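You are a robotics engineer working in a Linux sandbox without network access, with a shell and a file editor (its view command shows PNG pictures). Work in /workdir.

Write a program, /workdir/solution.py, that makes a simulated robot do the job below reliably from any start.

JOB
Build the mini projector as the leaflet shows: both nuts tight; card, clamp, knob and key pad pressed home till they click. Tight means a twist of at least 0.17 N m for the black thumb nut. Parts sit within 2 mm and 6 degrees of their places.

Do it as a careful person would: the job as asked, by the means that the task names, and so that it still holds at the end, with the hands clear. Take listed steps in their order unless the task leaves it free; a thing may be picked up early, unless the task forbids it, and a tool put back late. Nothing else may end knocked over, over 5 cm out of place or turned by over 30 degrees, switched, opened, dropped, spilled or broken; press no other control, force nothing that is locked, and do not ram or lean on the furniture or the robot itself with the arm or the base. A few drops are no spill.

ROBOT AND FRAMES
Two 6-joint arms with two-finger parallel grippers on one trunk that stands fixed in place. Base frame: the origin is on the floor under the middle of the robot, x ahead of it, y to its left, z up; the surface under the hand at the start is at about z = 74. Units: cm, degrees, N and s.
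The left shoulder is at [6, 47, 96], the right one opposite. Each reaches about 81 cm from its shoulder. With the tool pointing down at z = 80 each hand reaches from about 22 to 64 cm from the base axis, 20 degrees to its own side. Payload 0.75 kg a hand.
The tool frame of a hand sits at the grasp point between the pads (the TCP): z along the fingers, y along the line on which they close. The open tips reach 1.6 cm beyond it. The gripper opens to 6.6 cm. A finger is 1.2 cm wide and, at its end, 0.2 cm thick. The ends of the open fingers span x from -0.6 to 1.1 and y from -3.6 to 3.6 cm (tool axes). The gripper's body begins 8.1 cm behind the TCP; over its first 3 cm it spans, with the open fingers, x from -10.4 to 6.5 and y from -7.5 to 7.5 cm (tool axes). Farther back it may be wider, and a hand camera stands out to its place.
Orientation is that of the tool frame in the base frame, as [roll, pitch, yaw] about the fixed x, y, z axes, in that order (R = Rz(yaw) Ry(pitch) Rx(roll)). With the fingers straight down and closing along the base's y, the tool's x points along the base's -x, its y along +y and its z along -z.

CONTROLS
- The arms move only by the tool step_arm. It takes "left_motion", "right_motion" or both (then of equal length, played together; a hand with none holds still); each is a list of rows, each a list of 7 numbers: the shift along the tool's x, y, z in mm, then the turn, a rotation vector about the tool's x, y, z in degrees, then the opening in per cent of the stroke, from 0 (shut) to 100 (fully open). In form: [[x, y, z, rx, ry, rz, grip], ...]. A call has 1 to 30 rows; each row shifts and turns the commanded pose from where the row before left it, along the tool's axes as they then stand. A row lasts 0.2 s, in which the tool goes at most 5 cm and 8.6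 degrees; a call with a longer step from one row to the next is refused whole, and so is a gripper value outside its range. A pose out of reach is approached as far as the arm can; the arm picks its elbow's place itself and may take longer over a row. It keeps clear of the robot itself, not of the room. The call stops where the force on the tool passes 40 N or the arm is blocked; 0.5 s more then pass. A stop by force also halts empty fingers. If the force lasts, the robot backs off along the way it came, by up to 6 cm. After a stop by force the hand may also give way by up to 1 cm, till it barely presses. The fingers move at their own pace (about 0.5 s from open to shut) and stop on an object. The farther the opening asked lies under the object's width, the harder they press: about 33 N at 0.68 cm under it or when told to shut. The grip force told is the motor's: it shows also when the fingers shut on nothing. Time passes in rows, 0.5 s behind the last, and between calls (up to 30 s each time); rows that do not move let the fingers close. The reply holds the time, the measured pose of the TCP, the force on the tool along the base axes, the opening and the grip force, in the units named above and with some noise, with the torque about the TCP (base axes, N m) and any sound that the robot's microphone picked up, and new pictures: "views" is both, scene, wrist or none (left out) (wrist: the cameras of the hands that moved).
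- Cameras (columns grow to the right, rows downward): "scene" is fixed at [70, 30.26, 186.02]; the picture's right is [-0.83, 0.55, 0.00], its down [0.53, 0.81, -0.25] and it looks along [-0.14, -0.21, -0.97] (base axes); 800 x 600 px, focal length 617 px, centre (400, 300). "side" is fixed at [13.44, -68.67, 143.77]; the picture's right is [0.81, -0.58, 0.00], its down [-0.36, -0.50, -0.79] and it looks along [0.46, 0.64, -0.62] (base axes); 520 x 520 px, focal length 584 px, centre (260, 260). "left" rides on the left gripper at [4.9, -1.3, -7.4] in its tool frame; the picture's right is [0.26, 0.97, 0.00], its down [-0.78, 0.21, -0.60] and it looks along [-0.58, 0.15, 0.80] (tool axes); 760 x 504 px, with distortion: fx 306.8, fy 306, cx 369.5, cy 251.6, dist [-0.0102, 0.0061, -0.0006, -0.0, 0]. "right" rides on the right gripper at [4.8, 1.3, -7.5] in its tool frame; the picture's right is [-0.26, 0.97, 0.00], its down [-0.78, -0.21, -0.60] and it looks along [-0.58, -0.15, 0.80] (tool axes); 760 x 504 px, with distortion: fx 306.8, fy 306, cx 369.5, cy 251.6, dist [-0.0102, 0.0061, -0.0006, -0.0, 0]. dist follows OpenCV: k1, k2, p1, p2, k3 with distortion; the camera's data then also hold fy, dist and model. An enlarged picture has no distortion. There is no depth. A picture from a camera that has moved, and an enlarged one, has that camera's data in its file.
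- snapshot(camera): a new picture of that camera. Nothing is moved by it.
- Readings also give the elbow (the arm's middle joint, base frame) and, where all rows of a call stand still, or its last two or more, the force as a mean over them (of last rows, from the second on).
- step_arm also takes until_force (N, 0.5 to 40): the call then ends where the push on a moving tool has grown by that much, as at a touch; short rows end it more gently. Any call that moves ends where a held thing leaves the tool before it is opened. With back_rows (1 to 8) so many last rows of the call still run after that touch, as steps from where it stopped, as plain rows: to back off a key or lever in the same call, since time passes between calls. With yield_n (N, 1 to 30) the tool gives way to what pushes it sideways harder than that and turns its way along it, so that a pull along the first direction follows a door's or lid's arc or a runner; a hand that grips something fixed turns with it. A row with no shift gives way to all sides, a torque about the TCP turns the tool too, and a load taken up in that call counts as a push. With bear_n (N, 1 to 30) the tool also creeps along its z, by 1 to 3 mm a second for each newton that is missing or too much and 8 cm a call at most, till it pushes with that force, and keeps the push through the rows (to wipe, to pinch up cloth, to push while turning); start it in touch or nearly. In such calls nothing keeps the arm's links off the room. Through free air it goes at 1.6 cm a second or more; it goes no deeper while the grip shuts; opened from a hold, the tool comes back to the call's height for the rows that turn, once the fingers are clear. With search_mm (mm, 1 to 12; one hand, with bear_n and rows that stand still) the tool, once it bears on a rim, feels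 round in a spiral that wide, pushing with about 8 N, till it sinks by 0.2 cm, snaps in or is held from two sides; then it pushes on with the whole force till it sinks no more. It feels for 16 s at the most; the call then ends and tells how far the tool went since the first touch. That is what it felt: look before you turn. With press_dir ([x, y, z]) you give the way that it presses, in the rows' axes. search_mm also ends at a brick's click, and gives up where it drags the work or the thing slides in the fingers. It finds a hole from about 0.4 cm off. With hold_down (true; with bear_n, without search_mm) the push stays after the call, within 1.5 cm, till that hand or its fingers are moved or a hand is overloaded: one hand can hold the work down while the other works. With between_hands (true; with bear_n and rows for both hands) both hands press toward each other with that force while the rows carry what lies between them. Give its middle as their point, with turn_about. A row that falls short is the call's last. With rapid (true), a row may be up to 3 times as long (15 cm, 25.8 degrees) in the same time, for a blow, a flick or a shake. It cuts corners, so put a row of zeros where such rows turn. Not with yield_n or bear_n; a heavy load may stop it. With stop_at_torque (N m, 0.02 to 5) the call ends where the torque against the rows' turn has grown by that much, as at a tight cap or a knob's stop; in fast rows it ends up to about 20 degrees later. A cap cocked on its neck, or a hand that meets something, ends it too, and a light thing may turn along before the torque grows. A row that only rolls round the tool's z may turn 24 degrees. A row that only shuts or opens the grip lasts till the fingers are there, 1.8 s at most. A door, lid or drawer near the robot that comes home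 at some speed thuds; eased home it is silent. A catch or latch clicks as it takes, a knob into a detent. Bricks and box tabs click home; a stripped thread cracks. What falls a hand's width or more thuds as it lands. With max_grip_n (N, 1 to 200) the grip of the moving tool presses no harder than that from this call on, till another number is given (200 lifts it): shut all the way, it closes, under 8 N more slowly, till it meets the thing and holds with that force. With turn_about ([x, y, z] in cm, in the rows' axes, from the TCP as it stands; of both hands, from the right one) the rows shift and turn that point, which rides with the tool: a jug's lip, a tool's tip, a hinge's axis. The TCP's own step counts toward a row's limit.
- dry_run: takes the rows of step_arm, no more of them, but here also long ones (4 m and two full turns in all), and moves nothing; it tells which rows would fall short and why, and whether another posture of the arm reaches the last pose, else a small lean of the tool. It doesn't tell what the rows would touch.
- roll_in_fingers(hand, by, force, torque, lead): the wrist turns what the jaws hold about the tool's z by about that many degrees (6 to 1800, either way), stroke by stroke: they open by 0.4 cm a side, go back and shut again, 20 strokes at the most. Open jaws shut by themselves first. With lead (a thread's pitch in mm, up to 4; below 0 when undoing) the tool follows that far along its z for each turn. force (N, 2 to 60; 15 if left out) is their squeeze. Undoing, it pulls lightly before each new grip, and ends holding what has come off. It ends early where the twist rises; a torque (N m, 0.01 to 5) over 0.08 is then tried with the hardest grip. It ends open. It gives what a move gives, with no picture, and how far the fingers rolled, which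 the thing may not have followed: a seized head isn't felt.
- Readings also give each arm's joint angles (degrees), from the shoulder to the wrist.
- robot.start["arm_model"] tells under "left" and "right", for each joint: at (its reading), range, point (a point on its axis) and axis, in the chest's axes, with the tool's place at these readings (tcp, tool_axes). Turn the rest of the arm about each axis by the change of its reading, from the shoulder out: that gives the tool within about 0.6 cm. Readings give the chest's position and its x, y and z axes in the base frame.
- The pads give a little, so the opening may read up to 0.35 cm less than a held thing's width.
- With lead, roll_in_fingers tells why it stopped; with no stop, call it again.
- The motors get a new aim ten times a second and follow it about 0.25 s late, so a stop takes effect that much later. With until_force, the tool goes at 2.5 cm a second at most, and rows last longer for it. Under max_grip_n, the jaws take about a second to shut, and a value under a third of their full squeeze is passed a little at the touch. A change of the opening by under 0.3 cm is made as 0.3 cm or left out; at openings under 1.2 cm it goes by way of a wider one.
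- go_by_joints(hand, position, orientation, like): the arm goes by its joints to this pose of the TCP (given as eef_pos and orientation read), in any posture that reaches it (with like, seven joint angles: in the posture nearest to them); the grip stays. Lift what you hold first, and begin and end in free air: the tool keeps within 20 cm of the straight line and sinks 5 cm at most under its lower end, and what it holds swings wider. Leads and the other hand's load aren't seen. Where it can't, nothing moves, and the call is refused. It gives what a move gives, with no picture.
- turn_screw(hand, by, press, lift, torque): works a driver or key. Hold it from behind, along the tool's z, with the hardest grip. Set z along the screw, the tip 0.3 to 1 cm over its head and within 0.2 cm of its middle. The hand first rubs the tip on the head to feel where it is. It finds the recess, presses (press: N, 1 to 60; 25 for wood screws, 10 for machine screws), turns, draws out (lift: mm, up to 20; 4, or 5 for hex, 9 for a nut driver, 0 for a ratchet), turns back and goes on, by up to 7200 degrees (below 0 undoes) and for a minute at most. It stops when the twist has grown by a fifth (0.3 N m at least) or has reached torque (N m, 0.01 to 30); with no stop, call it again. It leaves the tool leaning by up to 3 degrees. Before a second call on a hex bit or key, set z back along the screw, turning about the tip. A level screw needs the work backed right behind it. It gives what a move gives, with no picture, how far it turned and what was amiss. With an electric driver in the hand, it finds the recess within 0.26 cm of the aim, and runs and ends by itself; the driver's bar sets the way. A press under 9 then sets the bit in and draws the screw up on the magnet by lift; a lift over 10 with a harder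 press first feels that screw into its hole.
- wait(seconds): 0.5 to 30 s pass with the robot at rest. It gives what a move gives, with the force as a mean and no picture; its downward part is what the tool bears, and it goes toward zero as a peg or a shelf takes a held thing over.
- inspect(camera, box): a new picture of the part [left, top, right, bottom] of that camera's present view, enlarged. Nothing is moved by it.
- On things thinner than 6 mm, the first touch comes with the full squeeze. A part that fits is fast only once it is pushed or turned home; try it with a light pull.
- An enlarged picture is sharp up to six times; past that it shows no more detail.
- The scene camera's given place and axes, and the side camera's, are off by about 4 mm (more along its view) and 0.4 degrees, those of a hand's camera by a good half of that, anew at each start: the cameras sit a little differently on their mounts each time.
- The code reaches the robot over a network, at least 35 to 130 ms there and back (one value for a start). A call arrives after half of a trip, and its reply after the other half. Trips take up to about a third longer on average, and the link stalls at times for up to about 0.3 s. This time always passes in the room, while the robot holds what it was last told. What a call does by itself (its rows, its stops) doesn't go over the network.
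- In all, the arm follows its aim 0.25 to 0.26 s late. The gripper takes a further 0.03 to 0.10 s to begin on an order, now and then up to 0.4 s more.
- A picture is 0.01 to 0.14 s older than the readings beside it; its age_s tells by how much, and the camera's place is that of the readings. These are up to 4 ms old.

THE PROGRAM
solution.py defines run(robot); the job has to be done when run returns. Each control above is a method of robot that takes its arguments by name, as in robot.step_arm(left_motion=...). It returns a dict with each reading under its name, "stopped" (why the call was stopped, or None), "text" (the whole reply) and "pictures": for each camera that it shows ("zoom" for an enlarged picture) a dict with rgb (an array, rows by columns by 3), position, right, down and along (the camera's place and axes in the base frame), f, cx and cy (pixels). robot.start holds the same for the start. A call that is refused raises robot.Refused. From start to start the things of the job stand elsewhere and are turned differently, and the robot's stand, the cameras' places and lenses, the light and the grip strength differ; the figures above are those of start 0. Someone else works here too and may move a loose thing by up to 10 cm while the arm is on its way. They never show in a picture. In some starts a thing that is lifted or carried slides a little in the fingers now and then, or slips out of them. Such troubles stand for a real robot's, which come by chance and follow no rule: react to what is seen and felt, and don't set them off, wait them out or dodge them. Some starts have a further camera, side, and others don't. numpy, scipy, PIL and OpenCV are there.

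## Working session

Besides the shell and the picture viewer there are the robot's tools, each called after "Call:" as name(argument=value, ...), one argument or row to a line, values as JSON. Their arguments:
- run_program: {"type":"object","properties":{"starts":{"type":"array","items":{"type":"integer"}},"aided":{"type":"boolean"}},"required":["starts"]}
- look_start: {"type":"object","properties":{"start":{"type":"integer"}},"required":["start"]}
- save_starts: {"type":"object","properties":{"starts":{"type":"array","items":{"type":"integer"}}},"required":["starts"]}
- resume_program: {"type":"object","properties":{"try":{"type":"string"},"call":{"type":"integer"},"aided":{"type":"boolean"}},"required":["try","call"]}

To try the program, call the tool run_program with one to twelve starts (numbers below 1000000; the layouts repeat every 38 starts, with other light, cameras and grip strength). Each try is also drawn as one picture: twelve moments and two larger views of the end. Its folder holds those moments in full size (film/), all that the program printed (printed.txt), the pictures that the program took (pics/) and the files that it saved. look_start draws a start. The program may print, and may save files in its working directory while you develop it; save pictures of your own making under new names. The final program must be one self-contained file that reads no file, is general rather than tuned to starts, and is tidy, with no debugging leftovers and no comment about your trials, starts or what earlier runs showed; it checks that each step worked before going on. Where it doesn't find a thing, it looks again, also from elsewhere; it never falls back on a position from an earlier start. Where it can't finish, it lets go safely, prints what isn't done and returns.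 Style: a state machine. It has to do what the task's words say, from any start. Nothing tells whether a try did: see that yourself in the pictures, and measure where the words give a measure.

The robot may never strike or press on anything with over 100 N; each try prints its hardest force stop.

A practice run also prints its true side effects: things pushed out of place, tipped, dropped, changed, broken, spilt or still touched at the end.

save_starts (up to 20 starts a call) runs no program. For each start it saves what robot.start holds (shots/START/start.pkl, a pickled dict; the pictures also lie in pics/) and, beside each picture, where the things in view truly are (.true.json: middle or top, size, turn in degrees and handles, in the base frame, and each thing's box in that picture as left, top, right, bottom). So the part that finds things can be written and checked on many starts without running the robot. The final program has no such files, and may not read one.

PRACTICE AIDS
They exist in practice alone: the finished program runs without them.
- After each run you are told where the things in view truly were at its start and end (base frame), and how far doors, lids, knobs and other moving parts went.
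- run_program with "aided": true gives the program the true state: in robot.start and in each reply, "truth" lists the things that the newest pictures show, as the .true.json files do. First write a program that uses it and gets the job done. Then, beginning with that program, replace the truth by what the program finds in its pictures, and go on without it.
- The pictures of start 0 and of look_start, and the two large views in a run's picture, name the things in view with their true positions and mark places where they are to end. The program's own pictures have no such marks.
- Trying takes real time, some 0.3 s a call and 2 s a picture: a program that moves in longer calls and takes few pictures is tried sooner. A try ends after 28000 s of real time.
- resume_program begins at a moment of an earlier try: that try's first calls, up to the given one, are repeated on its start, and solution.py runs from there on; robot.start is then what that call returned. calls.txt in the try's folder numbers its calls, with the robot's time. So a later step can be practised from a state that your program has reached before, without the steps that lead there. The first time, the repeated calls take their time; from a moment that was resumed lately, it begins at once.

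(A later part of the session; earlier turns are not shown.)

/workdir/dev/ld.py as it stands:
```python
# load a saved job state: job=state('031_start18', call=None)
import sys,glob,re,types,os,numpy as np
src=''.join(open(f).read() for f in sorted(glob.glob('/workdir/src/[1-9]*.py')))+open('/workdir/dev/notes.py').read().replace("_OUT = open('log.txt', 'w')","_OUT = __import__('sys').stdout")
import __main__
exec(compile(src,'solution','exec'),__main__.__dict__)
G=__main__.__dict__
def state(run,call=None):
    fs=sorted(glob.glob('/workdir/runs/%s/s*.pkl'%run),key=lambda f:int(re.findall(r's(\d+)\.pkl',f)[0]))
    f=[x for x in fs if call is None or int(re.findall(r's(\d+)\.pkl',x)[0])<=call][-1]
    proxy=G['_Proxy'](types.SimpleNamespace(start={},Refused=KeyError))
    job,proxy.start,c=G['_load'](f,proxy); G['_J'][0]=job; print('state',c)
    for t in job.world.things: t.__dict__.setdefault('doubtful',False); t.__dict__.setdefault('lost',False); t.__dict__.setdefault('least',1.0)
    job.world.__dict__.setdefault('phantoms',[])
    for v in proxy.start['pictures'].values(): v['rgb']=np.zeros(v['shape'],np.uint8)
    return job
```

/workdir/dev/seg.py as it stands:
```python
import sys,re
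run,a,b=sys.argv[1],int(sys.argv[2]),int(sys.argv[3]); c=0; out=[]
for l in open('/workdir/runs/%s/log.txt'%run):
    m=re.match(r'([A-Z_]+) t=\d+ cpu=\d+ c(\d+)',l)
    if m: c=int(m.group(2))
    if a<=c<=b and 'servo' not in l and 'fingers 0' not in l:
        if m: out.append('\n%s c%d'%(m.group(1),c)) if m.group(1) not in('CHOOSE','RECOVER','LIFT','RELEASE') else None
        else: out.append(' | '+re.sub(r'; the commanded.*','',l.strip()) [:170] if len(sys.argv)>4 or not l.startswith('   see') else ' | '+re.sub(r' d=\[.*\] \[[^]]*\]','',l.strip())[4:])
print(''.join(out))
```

View /tmp/s.png

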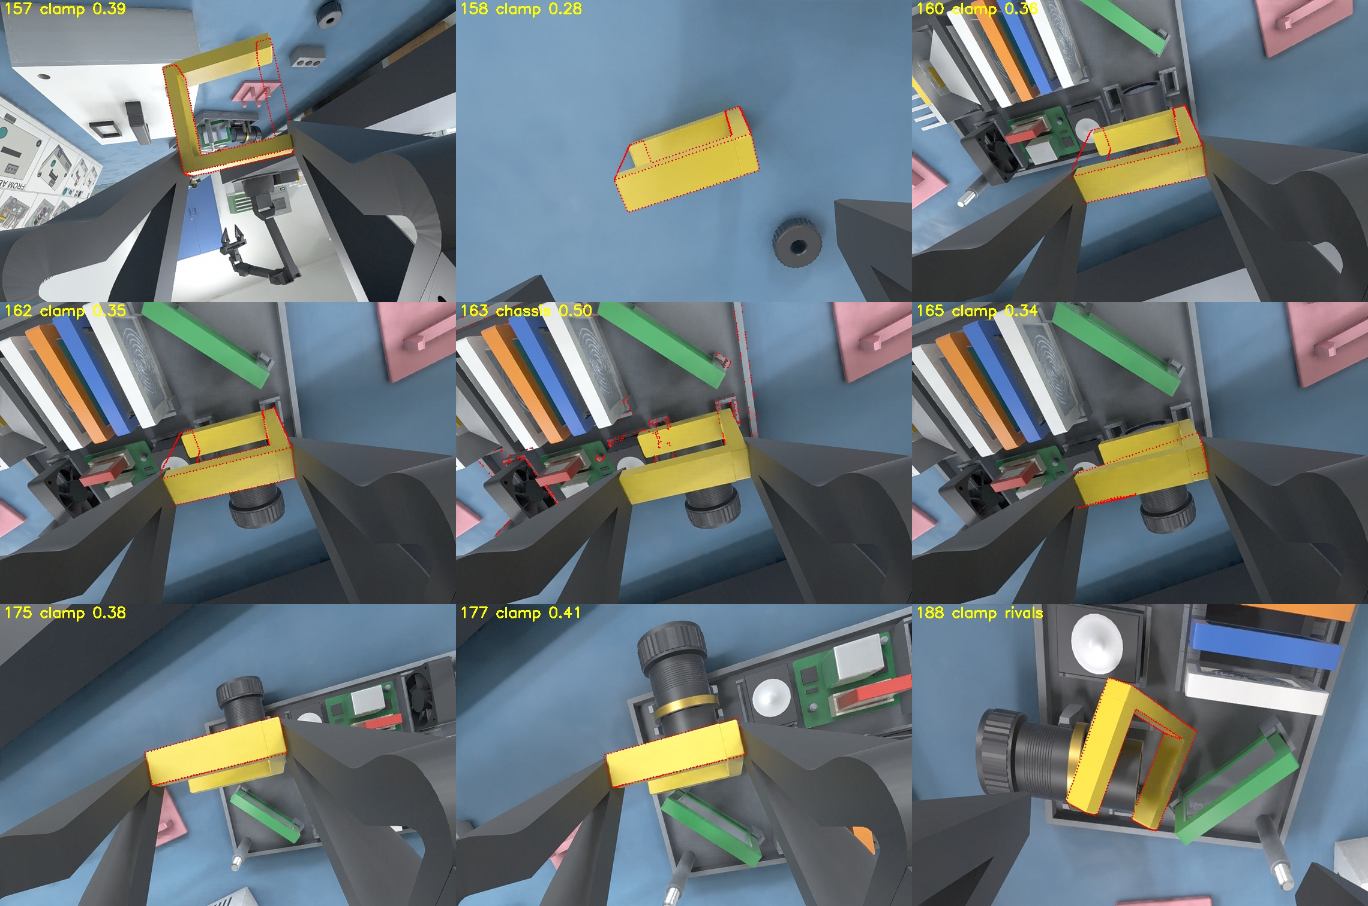

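```bash
cd /workdir && sed -n 186,323p src/30_parts.py | cut -c1-220; grep -n "lopsided\|guises" src/*.py | cut -c1-160
```

```text
@functools.lru_cache(maxsize=None)
def jaws(opening, sweep=0.0):
    return Shape(fingers(opening, sweep))


# ---------------------------------------------------------------- the catalogue

HALF_TURN = (np.eye(4), turn(2, 180))
ROUND = tuple(turn(2, angle) for angle in range(0, 360, 30))


class Kind:
    """A sort of thing. Twins are the turns that leave it the same, pinches are (closing axis, middle, width, cost),
    usual counts the sides it is met lying on, and sites are the (kind, pose) places of a holder.
    Its rests are the sides on which it can be tipped by so many degrees."""

    def __init__(self, solids, twins=(np.eye(4),), pinches=(), usual=1, sites=(), spacing=0.12, tip=24):
        self.shape, self.twins, self.pinches, self.usual, self.sites = Shape(solids, spacing), twins, pinches, usual, sites
        self.large, self.lopsided, self.rests = self.shape.radius > 8, twins is not HALF_TURN and twins is not ROUND, []
        self.marks = np.mean([apply(twin, self.shape.vertices) for twin in twins[:1 if len(twins) < 3 else None]], 0)
        self.guises = self.same_looks() if twins is HALF_TURN else [np.eye(4)]
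        volumes = [ConvexHull(solid.points).volume for solid in solids]
        self.balanced = self.shape.vertices - np.average([solid.points.mean(0) for solid in solids], 0, volumes)
        for side in [np.eye(4)] + (self.firm_sides(tip) if pinches and not self.large else []):
            if not any((side @ twin)[2, :3] @ rest[2, :3] > 0.96 for twin in twins for rest in self.rests):
                self.rests.append(self.laid(side))

    def same_looks(self):
        """The quarter turns about its middle after which the thing looks as before."""
        shape = self.shape
        colours = np.repeat([solid.colour for solid in shape.solids], np.diff(shape.vertex_start), axis=0)
        tree = KDTree(np.c_[shape.vertices, colours])
        turns = [shift(*shape.centre) @ from_twist(np.r_[0, 0, 0, spin]) @ shift(*-shape.centre) for spin in Rotation.create_group("O").as_rotvec()]
        return [T for T in turns if tree.query(np.c_[apply(T, shape.vertices), colours])[0].max() < 0.05]

    def poise(self, side):
        """How high the thing's weight is over the table when it is turned so."""
        return -(self.balanced @ side[2, :3]).min()

    def laid(self, side):
        """The pose in which the thing, turned so, touches the table at the origin."""
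        return shift(*-apply(side, self.shape.centre)[:2], TABLE - apply(side, self.shape.vertices)[:, 2].min()) @ side

    @functools.lru_cache(maxsize=None)
    def firm_sides(self, tip):
        """The turns that lay the thing on a side from which it does not topple when tipped by so many degrees, the flattest first."""
        sides = [tipping(normal, -UP) for normal in hull_faces(self.balanced)[0][:, :3]]
        return sorted((side for side in sides if all(self.poise(turn(axis, angle) @ side) > (1 - tip / 2400) * self.poise(side)
                                                     for axis in (0, 1) for angle in (tip, -tip))), key=self.poise)

    def rest_near(self, pose):
        """The number of the rest that is nearest to a pose, and that rest with the thing turned as in the pose."""
        return min(((k, rest @ twin) for k, rest in enumerate(self.rests) for twin in self.twins),
                   key=lambda pair: np.linalg.norm(pair[1][2, :3] - pose[2, :3]).round(4))

    def levelled(self, pose):
        """A pose tipped about the thing's middle onto the nearest side on which it can stand, however precariously."""
        up, centre = self.rest_near(pose)[1][2, :3], apply(pose, self.shape.centre)
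        if up @ pose[2, :3] < 0.92:
            up = max((side[2, :3] for side in self.firm_sides(2)), key=lambda up: up @ pose[2, :3])
        return shift(*centre) @ tipping(pose[:3, :3] @ up, UP) @ shift(*-centre) @ pose

    def alike(self, A, B, within):
        """Whether the thing fills the same room at two poses, to within this much (cm)."""
        return any(np.linalg.norm(apply(A @ twin, self.marks) - apply(B, self.marks), axis=1).mean() < within for twin in self.twins)


def plate_kind(rim, pane, half=2.5):
    return Kind(plate(rim, pane, half), HALF_TURN, [(1, (0, 0, 3.4), 2 * half, 0), (0, (0, 0, 3.7), 0.7, 0.6),
                                                    (1, (0, 0, 2.2), 2 * half, 1.0), (2, (0, 0, 2.2), 4.4, 1.5)], tip=12)


def block_pinches(x, y, z, height):
    return [(0, (0, 0, height), x, 0), (1, (0, 0, height), y, 0), (2, (0, 0, z / 2), z, 1.0)]


KINDS = {
    "leaflet": Kind(leaflet(), spacing=0.4),
    "cover": Kind(cover(), pinches=[(1, (0, 0, 6.2), 1.28, 0)]),
    "chassis": Kind(chassis(), pinches=[(1, (-0.3, -0.04, 1.55), 0.815, 0), (0, (-0.3, -0.25, 1.75), 5.6, 0.8)]),
    "projector": Kind(projector()),
    "rack": Kind(rack(), sites=[(name, shift(x, 0, 0.6)) for name, x in (
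        ("blue plate", -10), ("white plate", -6), ("mirror", -2), ("orange plate", 2), ("white plate", 6))]),
    "stand": Kind(card_stand(), HALF_TURN, sites=[("card", shift(z=0.5))]),
    "cradle": Kind(cradle(), sites=[("lens", shift(z=0.67))]),
    "board": Kind(board(), pinches=[(0, (0, -0.7, 1.0), 2.0, 0), (1, (0, -0.7, 1.3), 1.6, 0.3), (0, (0, -0.7, 0.2), 4.8, 1.5),
                                    (2, (0, -0.7, 1.0), 2.0, 1.5), (0, (-0.4, 1.2, 0.75), 2.77, 1.5)]),
    "speaker": Kind(speaker(), HALF_TURN, block_pinches(2.2, 3.0, 2.2, 1.3)),
    "card": Kind(card(), HALF_TURN, [(0, (0, 0, 1.8), 2.2, 0), (1, (0, 0, 1.8), 0.6, 0.3), (2, (0, 0, 1.3), 2.6, 1.0)]),
    "funnel": Kind(funnel(), pinches=[(1, (1.0, 0, 3.2), 4.96, 0), (0, (0, 0, 2.5), 2.59, 0.8), (2, (1.0, 0, 2.2), 4.4, 1.5)]),
    "lamp": Kind(lamp(), pinches=[(1, (0, 0, 3.3), 4.98, 0), (0, (-0.05, 0, 3.6), 1.9, 0.4), (2, (0, 0, 2.2), 4.4, 1.5)]),
    "orange plate": plate_kind((225, 130, 50), (115, 115, 105)),
    "white plate": plate_kind((215, 212, 205), (150, 140, 145)),
    "blue plate": plate_kind((55, 85, 175), (65, 45, 55)),
    "mirror": plate_kind((65, 150, 80), (160, 130, 135), 2.8),
    "fan": Kind(fan(), HALF_TURN, [(1, (0, 0, 3.0), 4.0, 0), (0, (0, 0, 3.3), 1.2, 0.5), (2, (0, 0, 2.0), 4.0, 1.0)]),
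    "lens": Kind(lens(), [shift(z=1.75) @ turn(1, angle) @ shift(z=-1.75) for angle in range(0, 360, 20)],
                 [(0, (0, 2.35, 1.45), 3.0, 0), (0, (0, -2.45, 1.45), 3.52, 0.2), (0, (0, -0.72, 1.45), 3.0, 0.3)]),
    "clamp": Kind(clamp(), HALF_TURN, [(0, (0, 0, 3.9), 4.8, 0), (1, (0, 0, 4.35), 1.2, 0.4), (2, (0, 0, 4.5), 0.6, 0.8),
                                       (0, (0, 0, 1.0), 4.8, 2.0)] + [
        (0, (x, 0, z), 0.6, 1.5) for x in (2.1, -2.1) for z in (0.8, 2.8)], usual=2),
    "nut": Kind(nut(), ROUND, [(0, (0, 0, 0.7), 2.2, 0), (0, (0, 0, 0.9), 2.2, 0.8), (2, (0.7, 0, 0.8), 0.8, 1.5)]),
    "keypad": Kind(keypad(), HALF_TURN, block_pinches(3.8, 1.82, 1.45, 0.9)),
    "knob": Kind(knob(), ROUND, [(0, (0, 0, 0.6), 2.72, 0), (2, (0, 0, 0.7), 1.4, 1.5)]),
}
PAIRS = ("white plate", "nut")


Step = collections.namedtuple("Step", "name host seat depth finish")


def step(name, x, y, z, depth, finish=None, yaw=0, host="chassis"):
    """A part's seat in its host's frame, and how far it slides down its guides."""
    return Step(name, host, shift(x, y, z) @ turn(2, yaw), depth, finish)


LEAFLET_STEPS = (
    step("board", -2.9, -3.5, 1.3, 0.8),
    step("speaker", 1.3, -3.5, FLOOR, 0.7),
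    step("card", -0.4, 1.1, 0.19, 0.72, "click", host="board"),
    step("funnel", -4.74, 2.4, FLOOR, 0.7),
    step("lamp", -7.7, 2.4, FLOOR, 1.0),
    step("orange plate", -1.0, 2.4, FLOOR, 1.6),
    step("white plate", -2.4, 2.4, FLOOR, 1.6),
    step("white plate", 1.8, 2.4, FLOOR, 1.6),
    step("blue plate", 0.4, 2.4, FLOOR, 1.6),
    step("fan", -6.6, -3.3, FLOOR, 1.2),
    step("mirror", 5.8, 2.4, FLOOR, 1.6, yaw=45),
    step("lens", *LENS_SEAT, 0.8),
    step("clamp", 5.8, -2.1, FLOOR, 0.9, "click"),
    step("cover", 0, 0, RIM, 1.2),
    step("nut", *POSTS[0], RIM + LID, 1.0, "screw", host="projector"),
    step("nut", *POSTS[1], RIM + LID, 1.0, "screw", host="projector"),
    step("keypad", -3.0, 3.9, RIM + LID, 0.5, "click", host="projector"),
    step("knob", 5.8, -3.4, RIM + LID, 0.9, "click", host="projector"),
)
src/30_parts.py:206:        self.large, self.lopsided, self.rests = self.shape.radius > 8, twins is not HALF_TURN and twins is not ROUND, []
src/30_parts.py:208:        self.guises = self.same_looks() if twins is HALF_TURN else [np.eye(4)]
src/46_hunt.py:37:        if not any((side @ twin)[2, :3] @ other[2, :3] > 0.975 for twin in [*kind.twins, *kind.guises] for other in found):
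src/46_hunt.py:73:        if len(poses) < count and not any(kind.alike(pose @ guise, other, 0.25 * shape.radius) for other in poses for guise in kind.guises):
src/46_hunt.py:136:        if value > 0 and not any(kind.alike(found.pose @ guise, other.pose, 0.4) for _, other in kept for guise in kind.guises):
src/60_sight.py:162:        """Whether a lopsided thing on the table fits the view better the other way round."""
src/60_sight.py:337:        pose = max((found.pose @ guise for guise in thing.kind.guises), key=lambda T: T[2, 2])
src/80_job.py:322:        flipped = thing.kind.lopsided and not thing.parent and self.world.turned_round(view, thing)
```

```bash
cd /workdir/dev && grep -h "clamp" ../runs/042_start97/log.txt | head -8 | cut -c1-160; for s in ../runs/040_start* ../runs/042_start*; do echo -n "$(basename $s): "; grep -h "enter clamp\|see #[0-9]* clamp" $s/log.txt | awk '{printf "%s ", ($1=="enter")?"E"$3:$4}' | cut -c1-120; echo; done | grep -v '^$'
```

```text
   enter clamp 0.37 [21.5 -15.2] -167
   audit clamp 11 of 44
   see #12 clamp 0.42 d=[-0.7 -0.4 5.4] [0.5 0.3 -0.3] err [-2 -5 5]
   plan clamp right w0.6 lean37->(38,-36)37 + right w4.8 lean38->(44,-32)52 + right w4.8 lean90->(30,1)0
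   see #151 clamp 0.34 d=[1.7 1.2 -1.6] [-0.1 1.1 0.1] err [-4 1 -2]
   see #152 clamp 0.35 d=[-1.1 0.2 -1.0] [-0.1 0.4 -0.1] err [-6 0 -1]
   see #153 clamp 0.45 d=[0.0 1.3 0.4] [2.1 0.3 0.2] err [-3 3 -2]
   plan clamp right w4.8 lean38->(44,-32)52 + right w4.8 lean90->(30,1)0
040_start76: E0.67 0.57 0.58 0.55 0.55 0.56 0.60 0.60 0.63 
040_start77: E0.58 0.54 0.48 0.46 0.51 0.57 0.60 0.47 0.53 0.49 0.66 0.59 0.55 0.58 0.53 
040_start78: E0.57 0.59 0.55 0.53 0.55 0.76 0.50 0.47 0.40 0.39 
040_start79: E0.54 0.58 0.60 0.49 0.50 0.53 0.61 0.56 0.53 
040_start80: E0.62 0.55 0.62 0.39 0.60 0.55 0.37 0.62 0.58 0.56 0.50 0.48 
040_start81: E0.64 0.61 0.56 0.49 0.48 0.52 0.59 0.54 0.48 
040_start82: E0.60 0.55 0.59 0.43 0.50 0.50 0.52 0.60 0.63 0.55 0.56 0.46 
040_start83: E0.61 0.65 0.56 0.59 0.46 0.62 0.55 0.45 0.40 0.36 
040_start84: E0.56 0.55 0.55 0.45 0.49 0.54 0.53 0.56 0.56 0.53 0.49 0.43 
040_start85: E0.63 0.57 0.52 0.49 0.50 0.51 0.47 0.56 0.55 0.49 0.43 0.46 
040_start86: E0.30 0.26 E0.44 0.50 0.51 0.56 0.53 0.55 0.61 0.67 0.62 0.56 0.50 0.49 
040_start87: E0.67 0.56 0.52 0.58 0.63 0.55 0.42 0.55 0.48 
042_start100: E0.46 0.56 0.53 0.38 0.44 0.47 0.50 0.54 0.50 0.48 0.49 0.43 
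042_start89: E0.66 0.54 0.50 0.41 0.52 0.46 0.43 0.57 0.54 0.50 0.51 0.50 
042_start90: E0.56 0.58 0.61 0.55 0.58 0.54 0.44 0.59 0.60 0.55 0.61 0.61 0.61 0.59 0.58 
042_start91: E0.66 0.59 0.56 0.40 0.65 0.59 0.53 0.60 0.56 
042_start92: E0.66 0.60 0.60 0.47 0.50 0.54 0.53 0.59 0.64 0.52 0.58 0.54 
042_start93: E0.64 0.55 0.53 0.48 0.62 0.55 0.60 0.60 0.67 0.60 0.57 0.59 0.55 
042_start94: E0.66 0.58 0.62 0.52 0.61 0.00 0.00 E0.60 0.61 0.57 0.56 0.63 0.61 0.60 0.57 0.57 
042_start95: E0.45 0.55 0.56 0.52 0.60 0.49 0.52 0.60 0.63 0.61 0.58 0.55 0.62 
042_start96: E0.57 0.56 0.48 0.51 0.54 0.52 0.58 0.61 0.55 0.54 0.46 0.48 
042_start97: E0.37 0.42 0.34 0.35 0.45 0.40 0.40 0.40 0.39 0.28 0.33 0.36 0.35 0.20 0.34 0.33 0.46 0.41 0.45 0.28 0.39 0.38 0.41 0.24
042_start98: E0.58 0.55 0.54 0.58 0.63 0.61 0.55 0.58 0.55 
042_start99: E0.51 0.53 0.50 0.47 0.53 0.47 0.55 0.48 0.40 0.48 0.50 0.63 0.53 0.50 0.49 0.39 0.45 
```

```bash
cd /workdir && cat src/70_plan.py | cut -c1-200; cat dev/t_stuck.py
```

```text
# ---------------------------------------------------------------- choosing grips, hands and places

TRAVEL_HEIGHT = TABLE + 9.0
LEANS = (0, 12, 25, 37, 45, 52, 65, 78)
HAND_CORNERS = np.array([(x, s * y, z) for s in (1, -1) for x, y, z in (
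    (-0.143, 0, TIP), (0.855, 0, TIP), (-2.8, 3.3, -5), (2.9, 3.3, -4.6), (-2.2, 7.6, -7.6), (3, 7.6, -7.6), (7, 3.5, -6.6), (-10.4, 4, -8.1))])
GRIP = np.dtype([("pose", float, (4, 4)), ("axis", float, 3), ("width", float), ("span", float), ("cost", float)])
REGRASP, LEDGE_GUARD = 2.0, 1.4

Leg = collections.namedtuple("Leg", "hand grip spare goal final")


@functools.lru_cache(maxsize=None)
def grips_of(name, makeshift=False):
    """Tool poses in a kind's own frame. Makeshift grips meet its faces at an angle, or take it by its very edge,
    and only serve to fetch it."""
    kind, grips = KINDS[name], []
    closing, half = (turn(2, 90), np.eye(4), turn(0, 90)), (kind.shape.high - kind.shape.low) / 2
    point = PINCH * (0, 1, 1) if name == "nut" else PINCH
    spins = kind.twins[:len(kind.twins) // 2] if len(kind.twins) > 2 else [np.eye(4)]
    slants = list(itertools.product((0, 2), (-45, -30, -15, 15, 30, 45))) if makeshift else [(0, 0)]
    pinches = [*itertools.product(kind.pinches, slants)] + [(pinch, (0, 0)) for pinch in edge_pinches(kind) if makeshift]
    for ((axis, middle, width, cost), (about, slant)), spin in itertools.product(pinches, spins):
        face = np.abs(closing[axis][:3, 2 - about]) @ half
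        span = width / math.cos(slant * DEG) + 1.2 * abs(math.tan(slant * DEG))
        if span < FULL_OPENING - 0.6 and width / 2 * abs(math.tan(slant * DEG)) < face:
            base = spin @ shift(*middle) @ closing[axis]
            grips += [(base @ turn(about, slant) @ turn(1, quarter + lean) @ flip @ shift(*-point), base[:3, 1], width, span,
                       cost + abs(slant) / 15) for quarter, lean, flip in itertools.product(range(0, 360, 90), LEANS, HALF_TURN)]
    return np.array(grips, GRIP).view(np.recarray)


def edge_pinches(kind):
    """A small kind's pinches moved out toward its edges and corners, where it still is as wide as they expect."""
    shape, found = kind.shape, []
    for axis, middle, width, cost in () if kind.large else kind.pinches:
        places = [[at] if k == axis else [at, shape.low[k] + 0.4, shape.high[k] - 0.4] for k, at in enumerate(middle)]
        for place in itertools.product(*places):
            pads = [np.add(place, side * (width / 2 - 0.1) * np.eye(3)[axis])[None] for side in (1, -1)]
            if np.abs(np.subtract(place, middle)).max() > 0.2 and all(shape.distance(pad, 1.0) < 0.08 for pad in pads):
                found.append((axis, place, width, cost + 0.7 + np.linalg.norm(np.subtract(place, shape.centre)) / 4))
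    return found


def lift_for(shape, poses):
    """How far a thing has to be lifted to pass over all others."""
    return np.maximum(5.0, TRAVEL_HEIGHT - (poses[..., 2, :3] @ shape.vertices.T).min(-1) - poses[..., 2, 3])


def way_out(tool):
    """The steepest way up that runs along the fingers' faces; from under the ledge, the way along the fingers."""
    x, _, z = apply(tool, HAND_CORNERS).T
    return -tool[:3, 2] if ((x < LEDGE_FRONT + LEDGE_GUARD) & (z < LEDGE_TOP)).any() else unit(UP - tool[2, 1] * tool[:3, 1])


def grip_costs(shape, poses, grips):
    """What it costs each hand to hold a thing at these poses with each grip, and to lift it from there."""
    upward = np.einsum("nk,gkj->ngj", poses[:, 2, :3], grips.pose[:, :3, 1:3])
    n, g = np.nonzero((np.abs(upward[..., 0]) < 0.7) & (upward[..., 1] < -0.48))
    low = poses[n] @ grips.pose[g]
    x, z = (low[:, k, :3] @ HAND_CORNERS.T + low[:, k, 3:] for k in (0, 2))
    tips, behind = HAND_CORNERS[:, 1] == 0, (x < LEDGE_FRONT + 0.4) & (z < LEDGE_TOP + 0.4)
    clear = z - tips * np.abs(low[:, 2, 1:2]) * (grips.span[g, None] / 2 + 0.45) > TABLE + np.where(tips, 0.1, 0.6)
    clear = (clear & ~(behind & (z > LEDGE_UNDERSIDE - 0.4))).all(1)
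    n, g, low, behind = n[clear], g[clear], low[clear], behind[clear].any(1)
    high = low.copy()
    high[:, 2, 3] += lift_for(shape, poses)[n]
    costs = np.full((2, len(poses), len(grips)), np.inf, np.float32)
    for h, hand in enumerate(HANDS):
        costs[h, n, g] = np.maximum(strain(hand, low), strain(hand, high)) + grips.cost[g] + 3 * np.abs(low[:, 2, 1]) + behind
    return costs


def seat_costs(step, poses, grips):
    """Grip costs at a seat: a nut is held straight, and what is pressed home nearly so."""
    upright = -poses[:, 2, :3] @ grips.pose[:, :3, 2].T
    penalty = {"screw": np.where(upright > 0.995, 0, np.inf), "click": 6 * (1 - upright)}.get(step.finish, 2 * (1 - upright))
    return grip_costs(KINDS[step.name].shape, poses, grips) + penalty.astype(np.float32)


def squared(local, grip, share=1.0):
    """A thing's pose in the tool frame once the fingers have centred it and turned it by this share toward their faces."""
    middle, axis = apply(local @ grip.pose, PINCH), local[:3, :3] @ grip.axis
    swing = np.cross(axis, (0, np.sign(axis[1]), 0))
    swing = unit(swing) * math.asin(min(1.0, np.linalg.norm(swing))) * share
    return shift(*middle * (1, 0, 1)) @ from_twist(np.r_[0, 0, 0, swing]) @ shift(*-middle) @ local


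class Planner:
    """Finds how to bring a thing to its goal, setting it down to take it anew where one grip will not do."""

    def __init__(self, world):
        self.world = world

    def grips(self, thing):
        """The grips to choose from; the last is the present one, if the thing is held."""
        if not thing.held:
            return grips_of(thing.name)
        pose = inv(squared(thing.local, thing.grip))
        present = np.array([(pose, pose[:3, 1], thing.grip.width, thing.grip.width, 0.0)], GRIP)
        return np.concatenate([grips_of(thing.name), present]).view(np.recarray)

    def start_costs(self, thing, grips):
        """What it costs each hand to take a thing where it is; a grip that has failed costs more."""
        if thing.held:
            costs = np.full((2, 1, len(grips)), np.inf, np.float32)
            costs[HANDS.index(thing.parent.parent.hand), 0, -1] = 0
            return costs
        costs = grip_costs(thing.shape, thing.pose[None], grips)
        failures = np.zeros_like(costs)
        for hand, pose in thing.shunned:
            failures[HANDS.index(hand)] += np.maximum(0, 1 - np.linalg.norm((grips.pose - pose)[:, :3, 1:3], axis=(1, 2)))
        return costs + failures ** 2

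    def stations(self, thing, rests, without=(), pitch=4.0, yaws=12, most=None):
        """Free poses on the table, and the room round each; with most, only at so many roomy and handy spots."""
        far = 12 * (thing.name == "cover")
        spots = np.array([shift(x, y) for x in np.arange(24, 60 + far, pitch) for y in np.arange(-36 - far, 46 + far, pitch)])
        room = self.world.room(spots[:, :2, 3], thing, *without)
        order = np.argsort(np.linalg.norm(np.abs(spots[:, :2, 3]) - (38, 12), axis=1) / 4 - np.minimum(room, 9))
        spots = spots[order[room[order] > (6 if thing.kind.large else 3)][:most]]
        turns = np.array([turn(2, 360 * k / yaws) @ rest for rest in rests for k in range(yaws)])
        poses = (spots[:, None] @ turns).reshape(-1, 4, 4)
        counts = (9, 6, 1) if thing.kind.large else (2, 2, 2)
        grid = np.array(list(itertools.product(*map(np.linspace, thing.shape.low, thing.shape.high, counts))))
        room = self.world.room(np.einsum("nij,kj->nki", poses[:, :2, :3], grid) + poses[:, None, :2, 3], thing, *without).min(1)
        return poses[room > 1.3], room[room > 1.3]

    def tightness(self, thing, pose, grip, spare, obstacles):
        """The least gap between the hand and anything else on its way down to this grip."""
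        shape, tool = jaws(round(grip.span + 0.1, 2), spare), pose @ grip.pose
        near = [(s, T) for s, T in obstacles if np.linalg.norm(apply(T, s.centre) - tool[:3, 3]) < s.radius + 22]
        least = 0.6
        if grip.span > grip.width and thing.kind.large:
            least = clearance(thing.shape, raised(tool @ squared(inv(grip.pose), grip), 0.5), near, least)
        for height in (0, 0.8, 1.6, 3, 5, 8):
            above = raised(tool, height, way_out(tool))
            passing = jaws(round(grip.span + 0.1 + spare / 2, 2)) if height or grip.span > grip.width else shape
            if least < 0 or clearance(passing, above, [(thing.shape, pose)], 0.1) < -0.02:
                return -1.0
            least = min(clearance(shape, above, near, least), clearance(PALM, above, near, least + 0.4) - 0.4)
        return least

    def check(self, thing, pose, grip, taking, obstacles):
        """The cost of the tight room for a grip at a pose, and how much wider than the thing the fingers may open."""
        options = []
        for spare, cost in ((min(1.6, FULL_OPENING - grip.span), 0), (0.7, 0.5)) if taking else ((0.4, 0),):
            least = self.tightness(thing, pose, grip, round(spare, 1), obstacles)
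            ledge = clearance(jaws(round(grip.span + 0.1 + spare, 1)), pose @ grip.pose, obstacles[:1], LEDGE_GUARD)
            cost += min(4.0, 10 * (LEDGE_GUARD - ledge))
            options.append((np.inf if least < 0.02 else cost + 2 * max(0, 1 - least / (0.5 if taking else 0.25)), spare))
            if options[-1][0] < 0.5:
                break
        return min(options)

    def search(self, thing, grips, goals, goal_costs, stations=np.zeros((0, 4, 4)), tolls=()):
        """The cheapest chain of at most three carries; grips are tested for room only once they are chosen."""
        nodes, ends, checked = np.concatenate([thing.pose[None], goals, stations]), 1 + len(goals), {}
        costs = np.concatenate([self.start_costs(thing, grips), goal_costs, grip_costs(thing.shape, stations, grips)], 1)
        usable = np.isfinite(costs).any((0, 1))
        costs, grips, tolls = costs[..., usable], grips[usable], np.r_[np.full(ends, np.inf), tolls].astype(np.float32)
        centres, roles = nodes[:, :3, :3] @ thing.shape.centre + nodes[:, :3, 3], np.digitize(np.arange(len(nodes)), (1, ends))
        obstacles = self.world.obstacles(thing)

        def test(n, g):
            result = (0, 0) if thing.held and n == 0 else self.check(thing, nodes[n], grips[g], not 0 < n < ends, obstacles)
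            twins = np.flatnonzero((np.abs(centres - centres[n]).max(1) < 0.01) & (roles == roles[n]))
            apart = np.abs(nodes[twins, None] @ grips.pose - nodes[n] @ grips.pose[g]).max((2, 3))
            for k, j in zip(*np.nonzero((apart < 0.01) & (grips.span == grips.span[g]))):
                if (twins[k], j) not in checked:
                    checked[twins[k], j] = result
                    costs[:, twins[k], j] += result[0]
            tolls[twins] += min(result[0], 1) / 4

        for _ in range(250 if len(grips) else 0):
            value = np.r_[np.inf, np.zeros(len(goals)), np.full(len(stations), np.inf)].astype(np.float32)
            onward, route, node = [costs + value[:, None]], [], 0
            for _ in range(2 if len(stations) else 0):
                value = np.minimum(value, (costs + onward[-1].min(1)[:, None]).min((0, 2)) + tolls)
                onward.append(costs + value[:, None])
            while onward and not 0 < node < ends:
                table = onward.pop()
                rest = table.min(1)
                while True:
                    totals = costs[:, node] + rest
                    h, g = np.unravel_index(totals.argmin(), totals.shape)
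                    if node or (0, g) in checked or np.isinf(totals[h, g]):
                        break
                    test(0, g)
                route.append((h, g, node, table[h, :, g].argmin(), totals[h, g]))
                node = route[-1][3]
            if np.isinf(route[0][4]):
                break
            fresh = {(n, g) for _, g, a, b, _ in route for n in (a, b)} - set(checked)
            if not fresh:
                return route[0][4], [Leg(HANDS[h], grips[g], checked[a, g][1], nodes[b], b < ends) for h, g, a, b, _ in route]
            for n, g in fresh:
                test(n, g)
        return np.inf, []

    def fetch(self, thing, goals, worth, final):
        """One carry with a makeshift grip to the best of these poses on the table."""
        grips = grips_of(thing.name, True)
        start = grip_costs(thing.shape, thing.pose[None], grips).min((0, 1))
        grips = grips[np.argsort(start)[:min(150, np.isfinite(start).sum())]]
        cost, legs = self.search(thing, grips, goals, grip_costs(thing.shape, goals, grips) + worth[:, None].astype(np.float32))
        return cost + REGRASP, [leg._replace(final=final) for leg in legs]

    def set_down(self, thing, rests, **choice):
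        stations, room = self.stations(thing, rests, **choice)
        wobbly = np.where(stations[:, 2, 2] > 0.9, 0.5 * (thing.shape.high[:2].min() < 0.7), 0.2)
        return stations, REGRASP + wobbly + np.maximum(0, 1 - room / 4)

    def to_seat(self, thing, step, host):
        """The cost and legs of a plan for a step, trying the more roundabout ways only if need be."""
        grips, (fallen, lying) = self.grips(thing), thing.kind.rest_near(thing.pose)
        goals = host.pose @ step.seat @ np.array(thing.kind.twins)
        goal_costs = seat_costs(step, goals, grips)
        plans = [self.search(thing, grips, goals, goal_costs)]
        if plans[0][0] > 1.5 * REGRASP:
            plans.append(self.search(thing, grips, goals, goal_costs, *self.set_down(thing, [lying] + thing.kind.rests[:bool(fallen)])))
        if fallen and min(cost for cost, _ in plans) > 1e3:
            plans.append(self.turn_over(thing, lying))
        limit = goal_costs.min() + (5 * (1 + thing.moves) + 4 * bool(fallen)) * REGRASP
        if min(cost for cost, _ in plans) > limit and thing.moves < 5 and not thing.held:
            stations, tolls = self.set_down(thing, [lying])
            costs = grip_costs(thing.shape, stations, grips)
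            onward = np.minimum((costs + goal_costs.min(1)[:, None]).min((0, 2)), costs.min((0, 2)) + goal_costs.min() + 3 * REGRASP)
            cost, legs = self.fetch(thing, stations, tolls + onward, False)
            plans.append((cost + 4 * REGRASP * bool(fallen), legs))
        return min(plans, key=lambda plan: plan[0])

    def turn_over(self, thing, lying):
        """A plan that lays a fallen thing on a side nearer to upright. It may be taken above its middle, and
        let go aslant where its weight brings it the rest of the way."""
        kind, grips = thing.kind, self.grips(thing)
        high = grips[:len(grips) - thing.held].copy()
        high.pose, high.cost = shift(*0.25 * lying[2, :3]) @ high.pose, high.cost + 0.5
        grips = np.concatenate([high, grips]).view(np.recarray)
        grips = grips[(grips.pose[:, :3, 2] @ lying[2, :3] < -0.48) | (np.arange(len(grips)) == len(grips) - 1)]
        rests = np.array([rest @ twin for rest in kind.rests if rest[2, 2] > lying[2, 2] + 0.3 for twin in kind.twins[:12]])
        slants = [kind.laid(turn(axis, angle) @ rest) for rest in rests for axis in (0, 1) for angle in (12, -12, 26, -26)
                  if kind.poise(turn(axis, 1.7 * angle) @ rest) > 1.005 * kind.poise(turn(axis, angle) @ rest)]
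        goals, tolls = self.set_down(thing, [*rests, *slants], pitch=8.0, most=6)
        nearness = (goals[:, 2, :3] @ rests[:, 2, :3].T).round(4)
        worth = tolls + 2 * REGRASP * (np.arccos(rests[nearness.argmax(1), 2, 2].round(4)) + np.arccos(nearness.max(1)))
        cost, legs = self.search(thing, grips, goals, grip_costs(thing.shape, goals, grips) + worth[:, None].astype(np.float32),
                                 *self.set_down(thing, [lying], pitch=8.0, most=8))
        return cost, [leg._replace(final=False) for leg in legs]

    def to_table(self, thing, goals, worth):
        """A plan that ends at the best of these poses on the table."""
        grips = self.grips(thing)
        plan = self.search(thing, grips, goals, grip_costs(thing.shape, goals, grips) + worth[:, None].astype(np.float32))
        if plan[0] > worth.min(initial=0) + 3 * REGRASP and not thing.held:
            plan = min(plan, self.fetch(thing, goals, worth, True), key=lambda plan: plan[0])
        return plan

    def aside(self, thing):
        """A plan that takes a part to a free place where it is easily taken again."""
        stations, tolls = self.set_down(thing, [thing.kind.rest_near(thing.pose)[1]])
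        costs = grip_costs(thing.shape, stations, grips_of(thing.name))
        return self.to_table(thing, stations, tolls + costs.min((0, 2)) + np.linalg.norm(stations[:, :2, 3] - thing.centre[:2], axis=1) / 50)

    def bench_costs(self, poses):
        """How awkward the leaflet's steps would be with the chassis at each of these poses."""
        seats, nearest = {"chassis": np.eye(4), "projector": np.eye(4)}, poses[:, 0, 3] - np.abs(poses[:, 0, :2]) @ KINDS["chassis"].shape.high[:2]
        total = np.maximum(0, 34 - poses[:, 0, 3]) / 6 + 3 * np.maximum(0, LEDGE_FRONT + 4.5 - nearest)
        for step in LEAFLET_STEPS:
            seats[step.name] = seats[step.host] @ step.seat
            thing, grips = self.world.named(step.name), grips_of(step.name)
            fetch = np.array([np.linalg.norm(thing.centre[:2] - SHOULDER[hand][:2]) for hand in HANDS]) * thing.known
            fetch = (np.maximum(fetch - 55, 0) / 8) ** 2
            grips = grips[(grips.cost < 0.2) & (grips.pose[:, 2, 2] < -0.7)][:28]
            at_seat = seat_costs(step, poses @ seats[step.name], grips).min(2)
            total = total + np.minimum((at_seat + np.minimum(fetch - fetch.min(), REGRASP * (4 if thing.kind.large else 1))[:, None]).min(0), 30)
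        return total

    def loose_parts(self):
        return [t for t in self.world.things if t.known and t.kind.pinches and not t.kind.large and not t.parent]

    def in_the_way(self, poses):
        """For each loose small part and each chassis pose, whether the part lies on that place."""
        loose = self.loose_parts()
        hits = np.zeros((len(loose), len(poses)), bool)
        for k, thing in enumerate(loose):
            points = apply(thing.pose, thing.shape.vertices)
            points = points[ConvexHull(points[:, :2]).vertices]
            local = np.einsum("nki,nij->nkj", points - poses[:, None, :3, 3], poses[:, :3, :2])
            hits[k] = (np.abs(local) < KINDS["chassis"].shape.high[:2] + 1.3).all(2).any(1)
        return hits

    def ease(self, thing, obstacles):
        """The cost and the tool pose of the best way to take a thing where it lies among these obstacles."""
        grips, best, tool = grips_of(thing.name), np.inf, None
        costs = grip_costs(thing.shape, thing.pose[None], grips).min((0, 1))
        for g in np.argsort(costs)[:40]:
            cost = costs[g] + self.check(thing, thing.pose, grips[g], True, obstacles)[0] if costs[g] < best else np.inf
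            if cost < best:
                best, tool = cost, thing.pose @ grips[g].pose
        return best, tool

    def blockers(self, wanted):
        """The loose things that may keep the hand from a part, each with the place that has to be free.
        First come those that alone stand in the way, then the part's neighbours."""
        near = [t for t in self.world.things if t.known and t.kind.pinches and not t.parent and t.moves < 4
                and t is not wanted and t.name != "chassis" and np.linalg.norm(t.centre - wanted.centre) < 20 + t.shape.radius]
        near.sort(key=lambda t: np.linalg.norm(t.centre - wanted.centre))
        for thing in near if np.isinf(self.ease(wanted, self.world.obstacles(wanted))[0]) else ():
            cost, tool = self.ease(wanted, self.world.obstacles(wanted, thing))
            if np.isfinite(cost):
                yield thing, apply(tool, (0, 0, -7))
        for thing in near:
            if np.linalg.norm(thing.centre - wanted.centre) < 7 + 1.5 * wanted.shape.radius + thing.shape.radius / 2:
                yield thing, wanted.centre

    def shut_in(self, thing, chassis, bench):
        """Whether a loose part would be much harder to take with the finished projector standing at the bench."""
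        if np.linalg.norm(thing.centre - bench[:3, 3]) > 28:
            return False
        others = self.world.obstacles(thing, chassis)
        return self.ease(thing, others + [(KINDS["projector"].shape, bench)])[0] > min(self.ease(thing, others)[0] + 1.2, 30)

    def bench(self, chassis):
        """Where the empty chassis should stand for the hands to reach all its seats."""
        poses, room = self.stations(chassis, chassis.kind.rests, self.loose_parts(), 2.0, 24)
        grips = grips_of("chassis")
        grips = grips[grips.pose[:, 2, 2] < -0.7]
        start = np.minimum(grip_costs(chassis.shape, chassis.pose[None], grips), 9)
        worth = REGRASP * self.in_the_way(poses).sum(0) + 2 * np.maximum(0, 1 - room / 3)
        worth += (grip_costs(chassis.shape, poses, grips) + start).min((0, 2))
        rough = worth + np.linalg.norm(poses[:, :2, 3] - (36, 6), axis=1) / 2
        best = np.argsort(rough)[:600]
        worth = worth[best] + self.bench_costs(poses[best])
        now = self.bench_costs(chassis.pose[None])[0]
        note("bench", now, worth.min(initial=np.inf))
        return poses[best[worth.argmin()]] if worth.min(initial=np.inf) + REGRASP < now else chassis.pose
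import sys; sys.path.insert(0,'/workdir/dev')
from ld import *
import time
for run in sys.argv[1:]:
    j=state(*[int(x) if x.isdigit() else x for x in run.split(':')]); t0=time.time()
    legs=j.next_step(); print('%.1f s'%(time.time()-t0)); note('plan',j,legs) if legs else print('none')
    print('; '.join('%s%s %s %d %s m%d'%(t.name,'' if t.known else '?',t.centre[:2].round(1),round(heading(t.pose)),'' if t.pose[2,2]>.95 else t.pose[2,:3].round(1),t.moves) for t in j.world.things if not t.parent))
    t=j.thing
    for askew in (False,True):
        g=grips_of(t.name,askew); c=grip_costs(t.shape,t.pose[None],g)[:,0]
        for h in (0,1):
            o=[k for k in np.argsort(c[h]) if np.isfinite(c[h,k])]
            r=[(k,j.planner.check(t,t.pose,g[k],True,j.world.obstacles(t))[0]) for k in o[:150]]
            print('askew' if askew else 'plain',HANDS[h],len(o),'reachable;',[('%.1f+%.1f w%.1f lean%.0f'%(c[h,k],x,g[k].width,math.acos(-(t.pose@g[k].pose)[2,2])/DEG)) for k,x in r if np.isfinite(x)][:4], 'best %.1f'%c[h].min())
```

```bash
cd /workdir/dev && export OMP_NUM_THREADS=1 OPENBLAS_NUM_THREADS=1 && python t_stuck.py 042_start97:524 | cut -c1-400; python seg.py 042_start100 95 104 v | cut -c1-250; grep -B14 -A6 "out of reach" ../runs/042_start100/log.txt ../runs/042_start94/log.txt -h | grep -v servo | cut -c1-160 | head -70
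```

```text
state 524
2.3 s
none
leaflet [66.4  8.3] 3  m0; cover [ 47.3 -14. ] -86  m0; chassis [33.4  6.4] -104  m1; rack [35.6 34.7] -89  m0; stand [25.3 27.2] 93  m0; cradle [ 30.2 -10.4] -90  m0; nut [ 50.2 -35. ] 14  m0; keypad [ 28. -20.] -180  m1; knob [ 36. -20.] 120  m1; nut [ 29.5 -25.7] -5  m0
plain left 11 reachable; [] best 2.0
plain right 8 reachable; [] best 3.6
askew left 386 reachable; ['4.7+1.8 w0.6 lean7', '4.7+1.9 w0.6 lean7', '4.7+1.3 w0.6 lean7', '4.7+1.3 w0.6 lean7'] best 2.2
askew right 356 reachable; ['4.6+1.9 w0.6 lean18', '4.7+1.4 w0.6 lean7', '4.7+1.8 w0.6 lean7', '4.8+1.6 w0.6 lean24'] best 3.0
 | see #25 chassis 0.56 d=[2.1 4.8 -1.5] [-13.6 0.3 -1.0] err [-2 -3 0]
CARRY c99 | carry: a pose is out of reach | plan chassis left w0.8 lean27->(44,8)27
CARRY c102 | see #26 chassis 0.63 d=[-0.0 -0.2 1.0] [-0.1 -0.0 -0.1] err [-3 -3 0]
RELEASE t=149 cpu=37 c80
CHOOSE t=152 cpu=37 c82
   plan chassis left w0.8~ lean29->(38,4)29
APPROACH t=160 cpu=38 c84
   TRUTH c87 yellow lens clamp [37.9 1.3 74.6] -> [51.9 -31.9 74.6] tilt 90 yaw 0.0
   see #23 chassis 0.65 d=[0.1 -0.8 -0.1] [-0.2 0.2 0.1] err [-4 -4 0]
GRASP t=169 cpu=38 c88
   see #24 chassis 0.65 d=[-0.5 -0.3 -0.3] [-0.2 0.2 0.1] err [-4 -3 -0]
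   grip 1.06 of 0.81 f=33.5
LIFT t=182 cpu=39 c96
   see #25 chassis 0.56 d=[2.1 4.8 -1.5] [-13.6 0.3 -1.0] err [-2 -3 0]
CARRY t=188 cpu=39 c99
carry: a pose is out of reach
RECOVER t=188 cpu=39 c99
CHOOSE t=191 cpu=39 c101
   plan chassis left w0.8 lean27->(44,8)27
CARRY t=192 cpu=39 c102
   see #26 chassis 0.63 d=[-0.0 -0.2 1.0] [-0.1 -0.0 -0.1] err [-3 -3 0]
SET_DOWN t=194 cpu=39 c105
--
RELEASE t=697 cpu=88 c454
CHOOSE t=700 cpu=88 c456
   plan cover right w1.3~ lean29->(64,-36)29
APPROACH t=700 cpu=89 c456
   TRUTH c458 white projector cover [69.5 -30.4 77.4] -> [68.0 -40.5 77.4] tilt 0 yaw 0.0
   see #166 cover 0.63 d=[0.2 0.1 -0.2] [0.1 -0.3 0.4] err [-1 4 0]
GRASP t=702 cpu=89 c459
   see #167 cover 0.66 d=[0.3 0.0 -0.5] [0.2 -0.1 -0.1] err [-1 4 -0]
   grip 1.57 of 1.28 f=33.2
LIFT t=709 cpu=89 c464
   see #168 cover 0.41 d=[0.6 6.1 -1.1] [12.1 -0.5 -0.2] err [-1 4 -1]
CARRY t=711 cpu=90 c466
carry: a pose is out of reach
RECOVER t=711 cpu=90 c466
CHOOSE t=714 cpu=90 c468
   plan cover right w1.3 lean27->(68,-40)25
CARRY t=716 cpu=90 c469
   see #169 cover 0.44 d=[0.0 0.2 0.8] [0.1 -0.1 0.0] err [-1 5 -1]
SET_DOWN t=717 cpu=90 c472
```

```bash
cd /workdir/dev && export OMP_NUM_THREADS=1 OPENBLAS_NUM_THREADS=1 && awk '/plan fan/,/SEATED fan/' ../runs/042_start100/log.txt | grep -v servo | cut -c1-130 | head -70;  awk '/plan fan/,/SEATED fan/' ../runs/042_start89/log.txt | grep -v servo | cut -c1-130 | head -40
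```

```text
   plan fan left w4.0 lean0->(44,24)0
CALIBRATE t=74 cpu=33 c34
   fingers 0.44 [0.06 0.02 -0.11]
   see #9 chassis 0.56 d=[-2.0 10.5 2.4] [-2.6 1.5 1.6] err [-2 0 3]
   see #10 cover 0.54 d=[-3.0 1.4 3.8] [-1.0 0.0 -0.4] err [-8 -3 4]
   fingers 0.38 [0.00 0.01 0.01]
   see #11 chassis 0.55 d=[1.2 1.3 0.8] [0.2 -0.1 0.2] err [-5 -0 1]
   see #12 cover 0.61 d=[-1.6 1.5 1.0] [-0.3 0.1 -0.3] err [-9 -1 2]
   fingers 0.36 [0.00 0.01 0.01]
   see #13 chassis 0.57 d=[-0.1 -0.0 -0.4] [0.1 0.0 0.0] err [-5 -2 -0]
   see #14 rack 0.57 d=[0.8 0.3 0.4] [-0.1 -0.1 -0.5] 
CHOOSE t=90 cpu=35 c41
   plan fan left w4.0 lean0->(44,24)0
APPROACH t=90 cpu=35 c41
   see #15 fan 0.32 d=[0.3 -0.4 -2.4] [0.2 -0.5 -0.6] err [-5 -1 -2]
   audit lens 40 of 465
   see #16 lens 0.37 d=[-8.1 7.1 -8.7] [0.4 0.6 0.5] err [-7 -1 -9]
GRASP t=93 cpu=35 c45
   see #17 fan 0.37 d=[0.1 0.3 -1.7] [0.2 -0.7 -0.4] err [-3 -3 -2]
   grip 3.89 of 4.00 f=32.7
LIFT t=100 cpu=36 c50
CARRY t=102 cpu=36 c51
   see #18 fan 0.51 d=[0.8 0.3 -5.6] [0.3 -0.6 0.3] err [-1 -3 -2]
CHOOSE t=106 cpu=36 c54
   plan fan left w4.0 lean0->(44,24)1
CARRY t=107 cpu=36 c55
   see #19 fan 0.53 d=[0.4 0.1 -1.0] [0.2 0.1 0.1] err [-0 -3 -2]
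SET_DOWN t=108 cpu=36 c58
RELEASE t=113 cpu=36 c61
CHOOSE t=116 cpu=36 c63
   plan clamp right w4.8 lean12->(52,-30)12
APPROACH t=123 cpu=37 c64
   TRUTH c67 cooling fan [33.5 7.4 76.0] -> [44.0 24.3 76.0] tilt 0 yaw 180.0
   see #20 clamp 0.56 d=[2.7 -0.8 0.9] [0.2 -0.6 -0.5] err [-2 -4 1]
GRASP t=132 cpu=37 c68
   see #21 clamp 0.53 d=[-0.6 0.2 0.3] [0.5 -0.6 0.2] err [-3 -3 0]
   grip 4.72 of 4.80 f=27.1
LIFT t=138 cpu=37 c73
CARRY t=140 cpu=37 c74
   see #22 clamp 0.38 d=[0.1 0.5 -1.2] [-0.8 -0.2 0.3] err [-2 -1 -1]
SET_DOWN t=144 cpu=37 c77
RELEASE t=149 cpu=37 c80
CHOOSE t=152 cpu=37 c82
   plan chassis left w0.8~ lean29->(38,4)29
APPROACH t=160 cpu=38 c84
   TRUTH c87 yellow lens clamp [37.9 1.3 74.6] -> [51.9 -31.9 74.6] tilt 90 yaw 0.0
   see #23 chassis 0.65 d=[0.1 -0.8 -0.1] [-0.2 0.2 0.1] err [-4 -4 0]
GRASP t=169 cpu=38 c88
   see #24 chassis 0.65 d=[-0.5 -0.3 -0.3] [-0.2 0.2 0.1] err [-4 -3 -0]
   grip 1.06 of 0.81 f=33.5
LIFT t=182 cpu=39 c96
   see #25 chassis 0.56 d=[2.1 4.8 -1.5] [-13.6 0.3 -1.0] err [-2 -3 0]
CARRY t=188 cpu=39 c99
carry: a pose is out of reach
RECOVER t=188 cpu=39 c99
CHOOSE t=191 cpu=39 c101
   plan chassis left w0.8 lean27->(44,8)27
CARRY t=192 cpu=39 c102
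   see #26 chassis 0.63 d=[-0.0 -0.2 1.0] [-0.1 -0.0 -0.1] err [-3 -3 0]
SET_DOWN t=194 cpu=39 c105
RELEASE t=199 cpu=39 c108
CHOOSE t=203 cpu=40 c110
   plan chassis left w0.8 lean0->(38,4)0
APPROACH t=203 cpu=40 c110
   TRUTH c113 projector chassis [58.3 4.6 77.5] -> [44.0 8.5 77.5] tilt 0 yaw -180.0
   see #27 chassis 0.62 d=[-0.7 0.6 0.1] [0.0 -0.1 -0.1] err [-3 -3 1]
GRASP t=211 cpu=40 c114
   see #28 chassis 0.63 d=[0.2 -0.2 -0.1] [0.0 -0.1 -0.0] err [-3 -3 0]
   grip 0.79 of 0.81 f=32.6
LIFT t=221 cpu=40 c120
   plan fan left w1.2 lean12->(34,6)12
APPROACH t=551 cpu=66 c332
   see #120 fan 0.39 d=[-0.3 -1.5 -2.1] [-0.2 -0.2 0.5] err [11 1 -2]
GRASP t=556 cpu=66 c335
   see #121 fan 0.52 d=[-0.7 0.0 -1.6] [-0.4 0.5 0.1] err [10 1 -2]
   grip 1.13 of 1.20 f=24.1
LIFT t=563 cpu=66 c340
CARRY t=565 cpu=66 c341
   see #122 fan 0.48 d=[0.2 0.0 2.5] [2.5 0.3 -0.8] err [12 -0 1]
   see #123 chassis 0.60 d=[0.5 0.9 -0.2] [0.1 0.1 0.0] err [11 0 -1]
INSERT t=574 cpu=67 c344
   see #124 fan 0.34 d=[-0.6 -0.0 1.3] [0.9 -1.9 0.1] err [12 -0 3]
   see #125 chassis 0.55 d=[0.1 0.3 -0.1] [0.1 0.1 -0.0] err [11 -0 -0]
   DOWN h 1.22 of 1.20 xy[-1.1 0.6] F[1 2 8] RIM
   ROCK0 h 1.22 -> 0.63 xy[-0.6 -0.7] F[4 -4 1] 
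   ROCK0 h 0.63 -> 0.25 xy[-0.5 -0.3] F[3 -0 5] 
   ROCK0 h 0.25 -> 0.26 xy[-0.5 -0.0] F[1 0 12] 
   ROCK1 h 0.26 -> 0.25 xy[-0.5 0.1] F[1 1 12] 
   ROCK2 h 0.25 -> 0.24 xy[-0.5 0.2] F[-1 2 15] 
   see #126 fan 0.44 d=[-1.9 -0.6 0.1] [-1.2 -0.6 0.2] err [10 -2 2]
RELEASE t=599 cpu=67 c355
VERIFY t=603 cpu=67 c358
   TRUTH c359 cooling fan [51.4 8.3 76.0] -> [33.0 6.2 76.8] tilt 0 yaw 91.0
   see #127 chassis 0.57 d=[0.1 -0.0 0.1] [0.1 0.4 0.1] err [12 -0 -0]
   VERIFY #128 fan snug 0.46 loose 0.29 [-5.7 -1.7 9.1] [-0.2 13.1 0.6]
   SEATED fan [0.4 0.1 -0.0]
```

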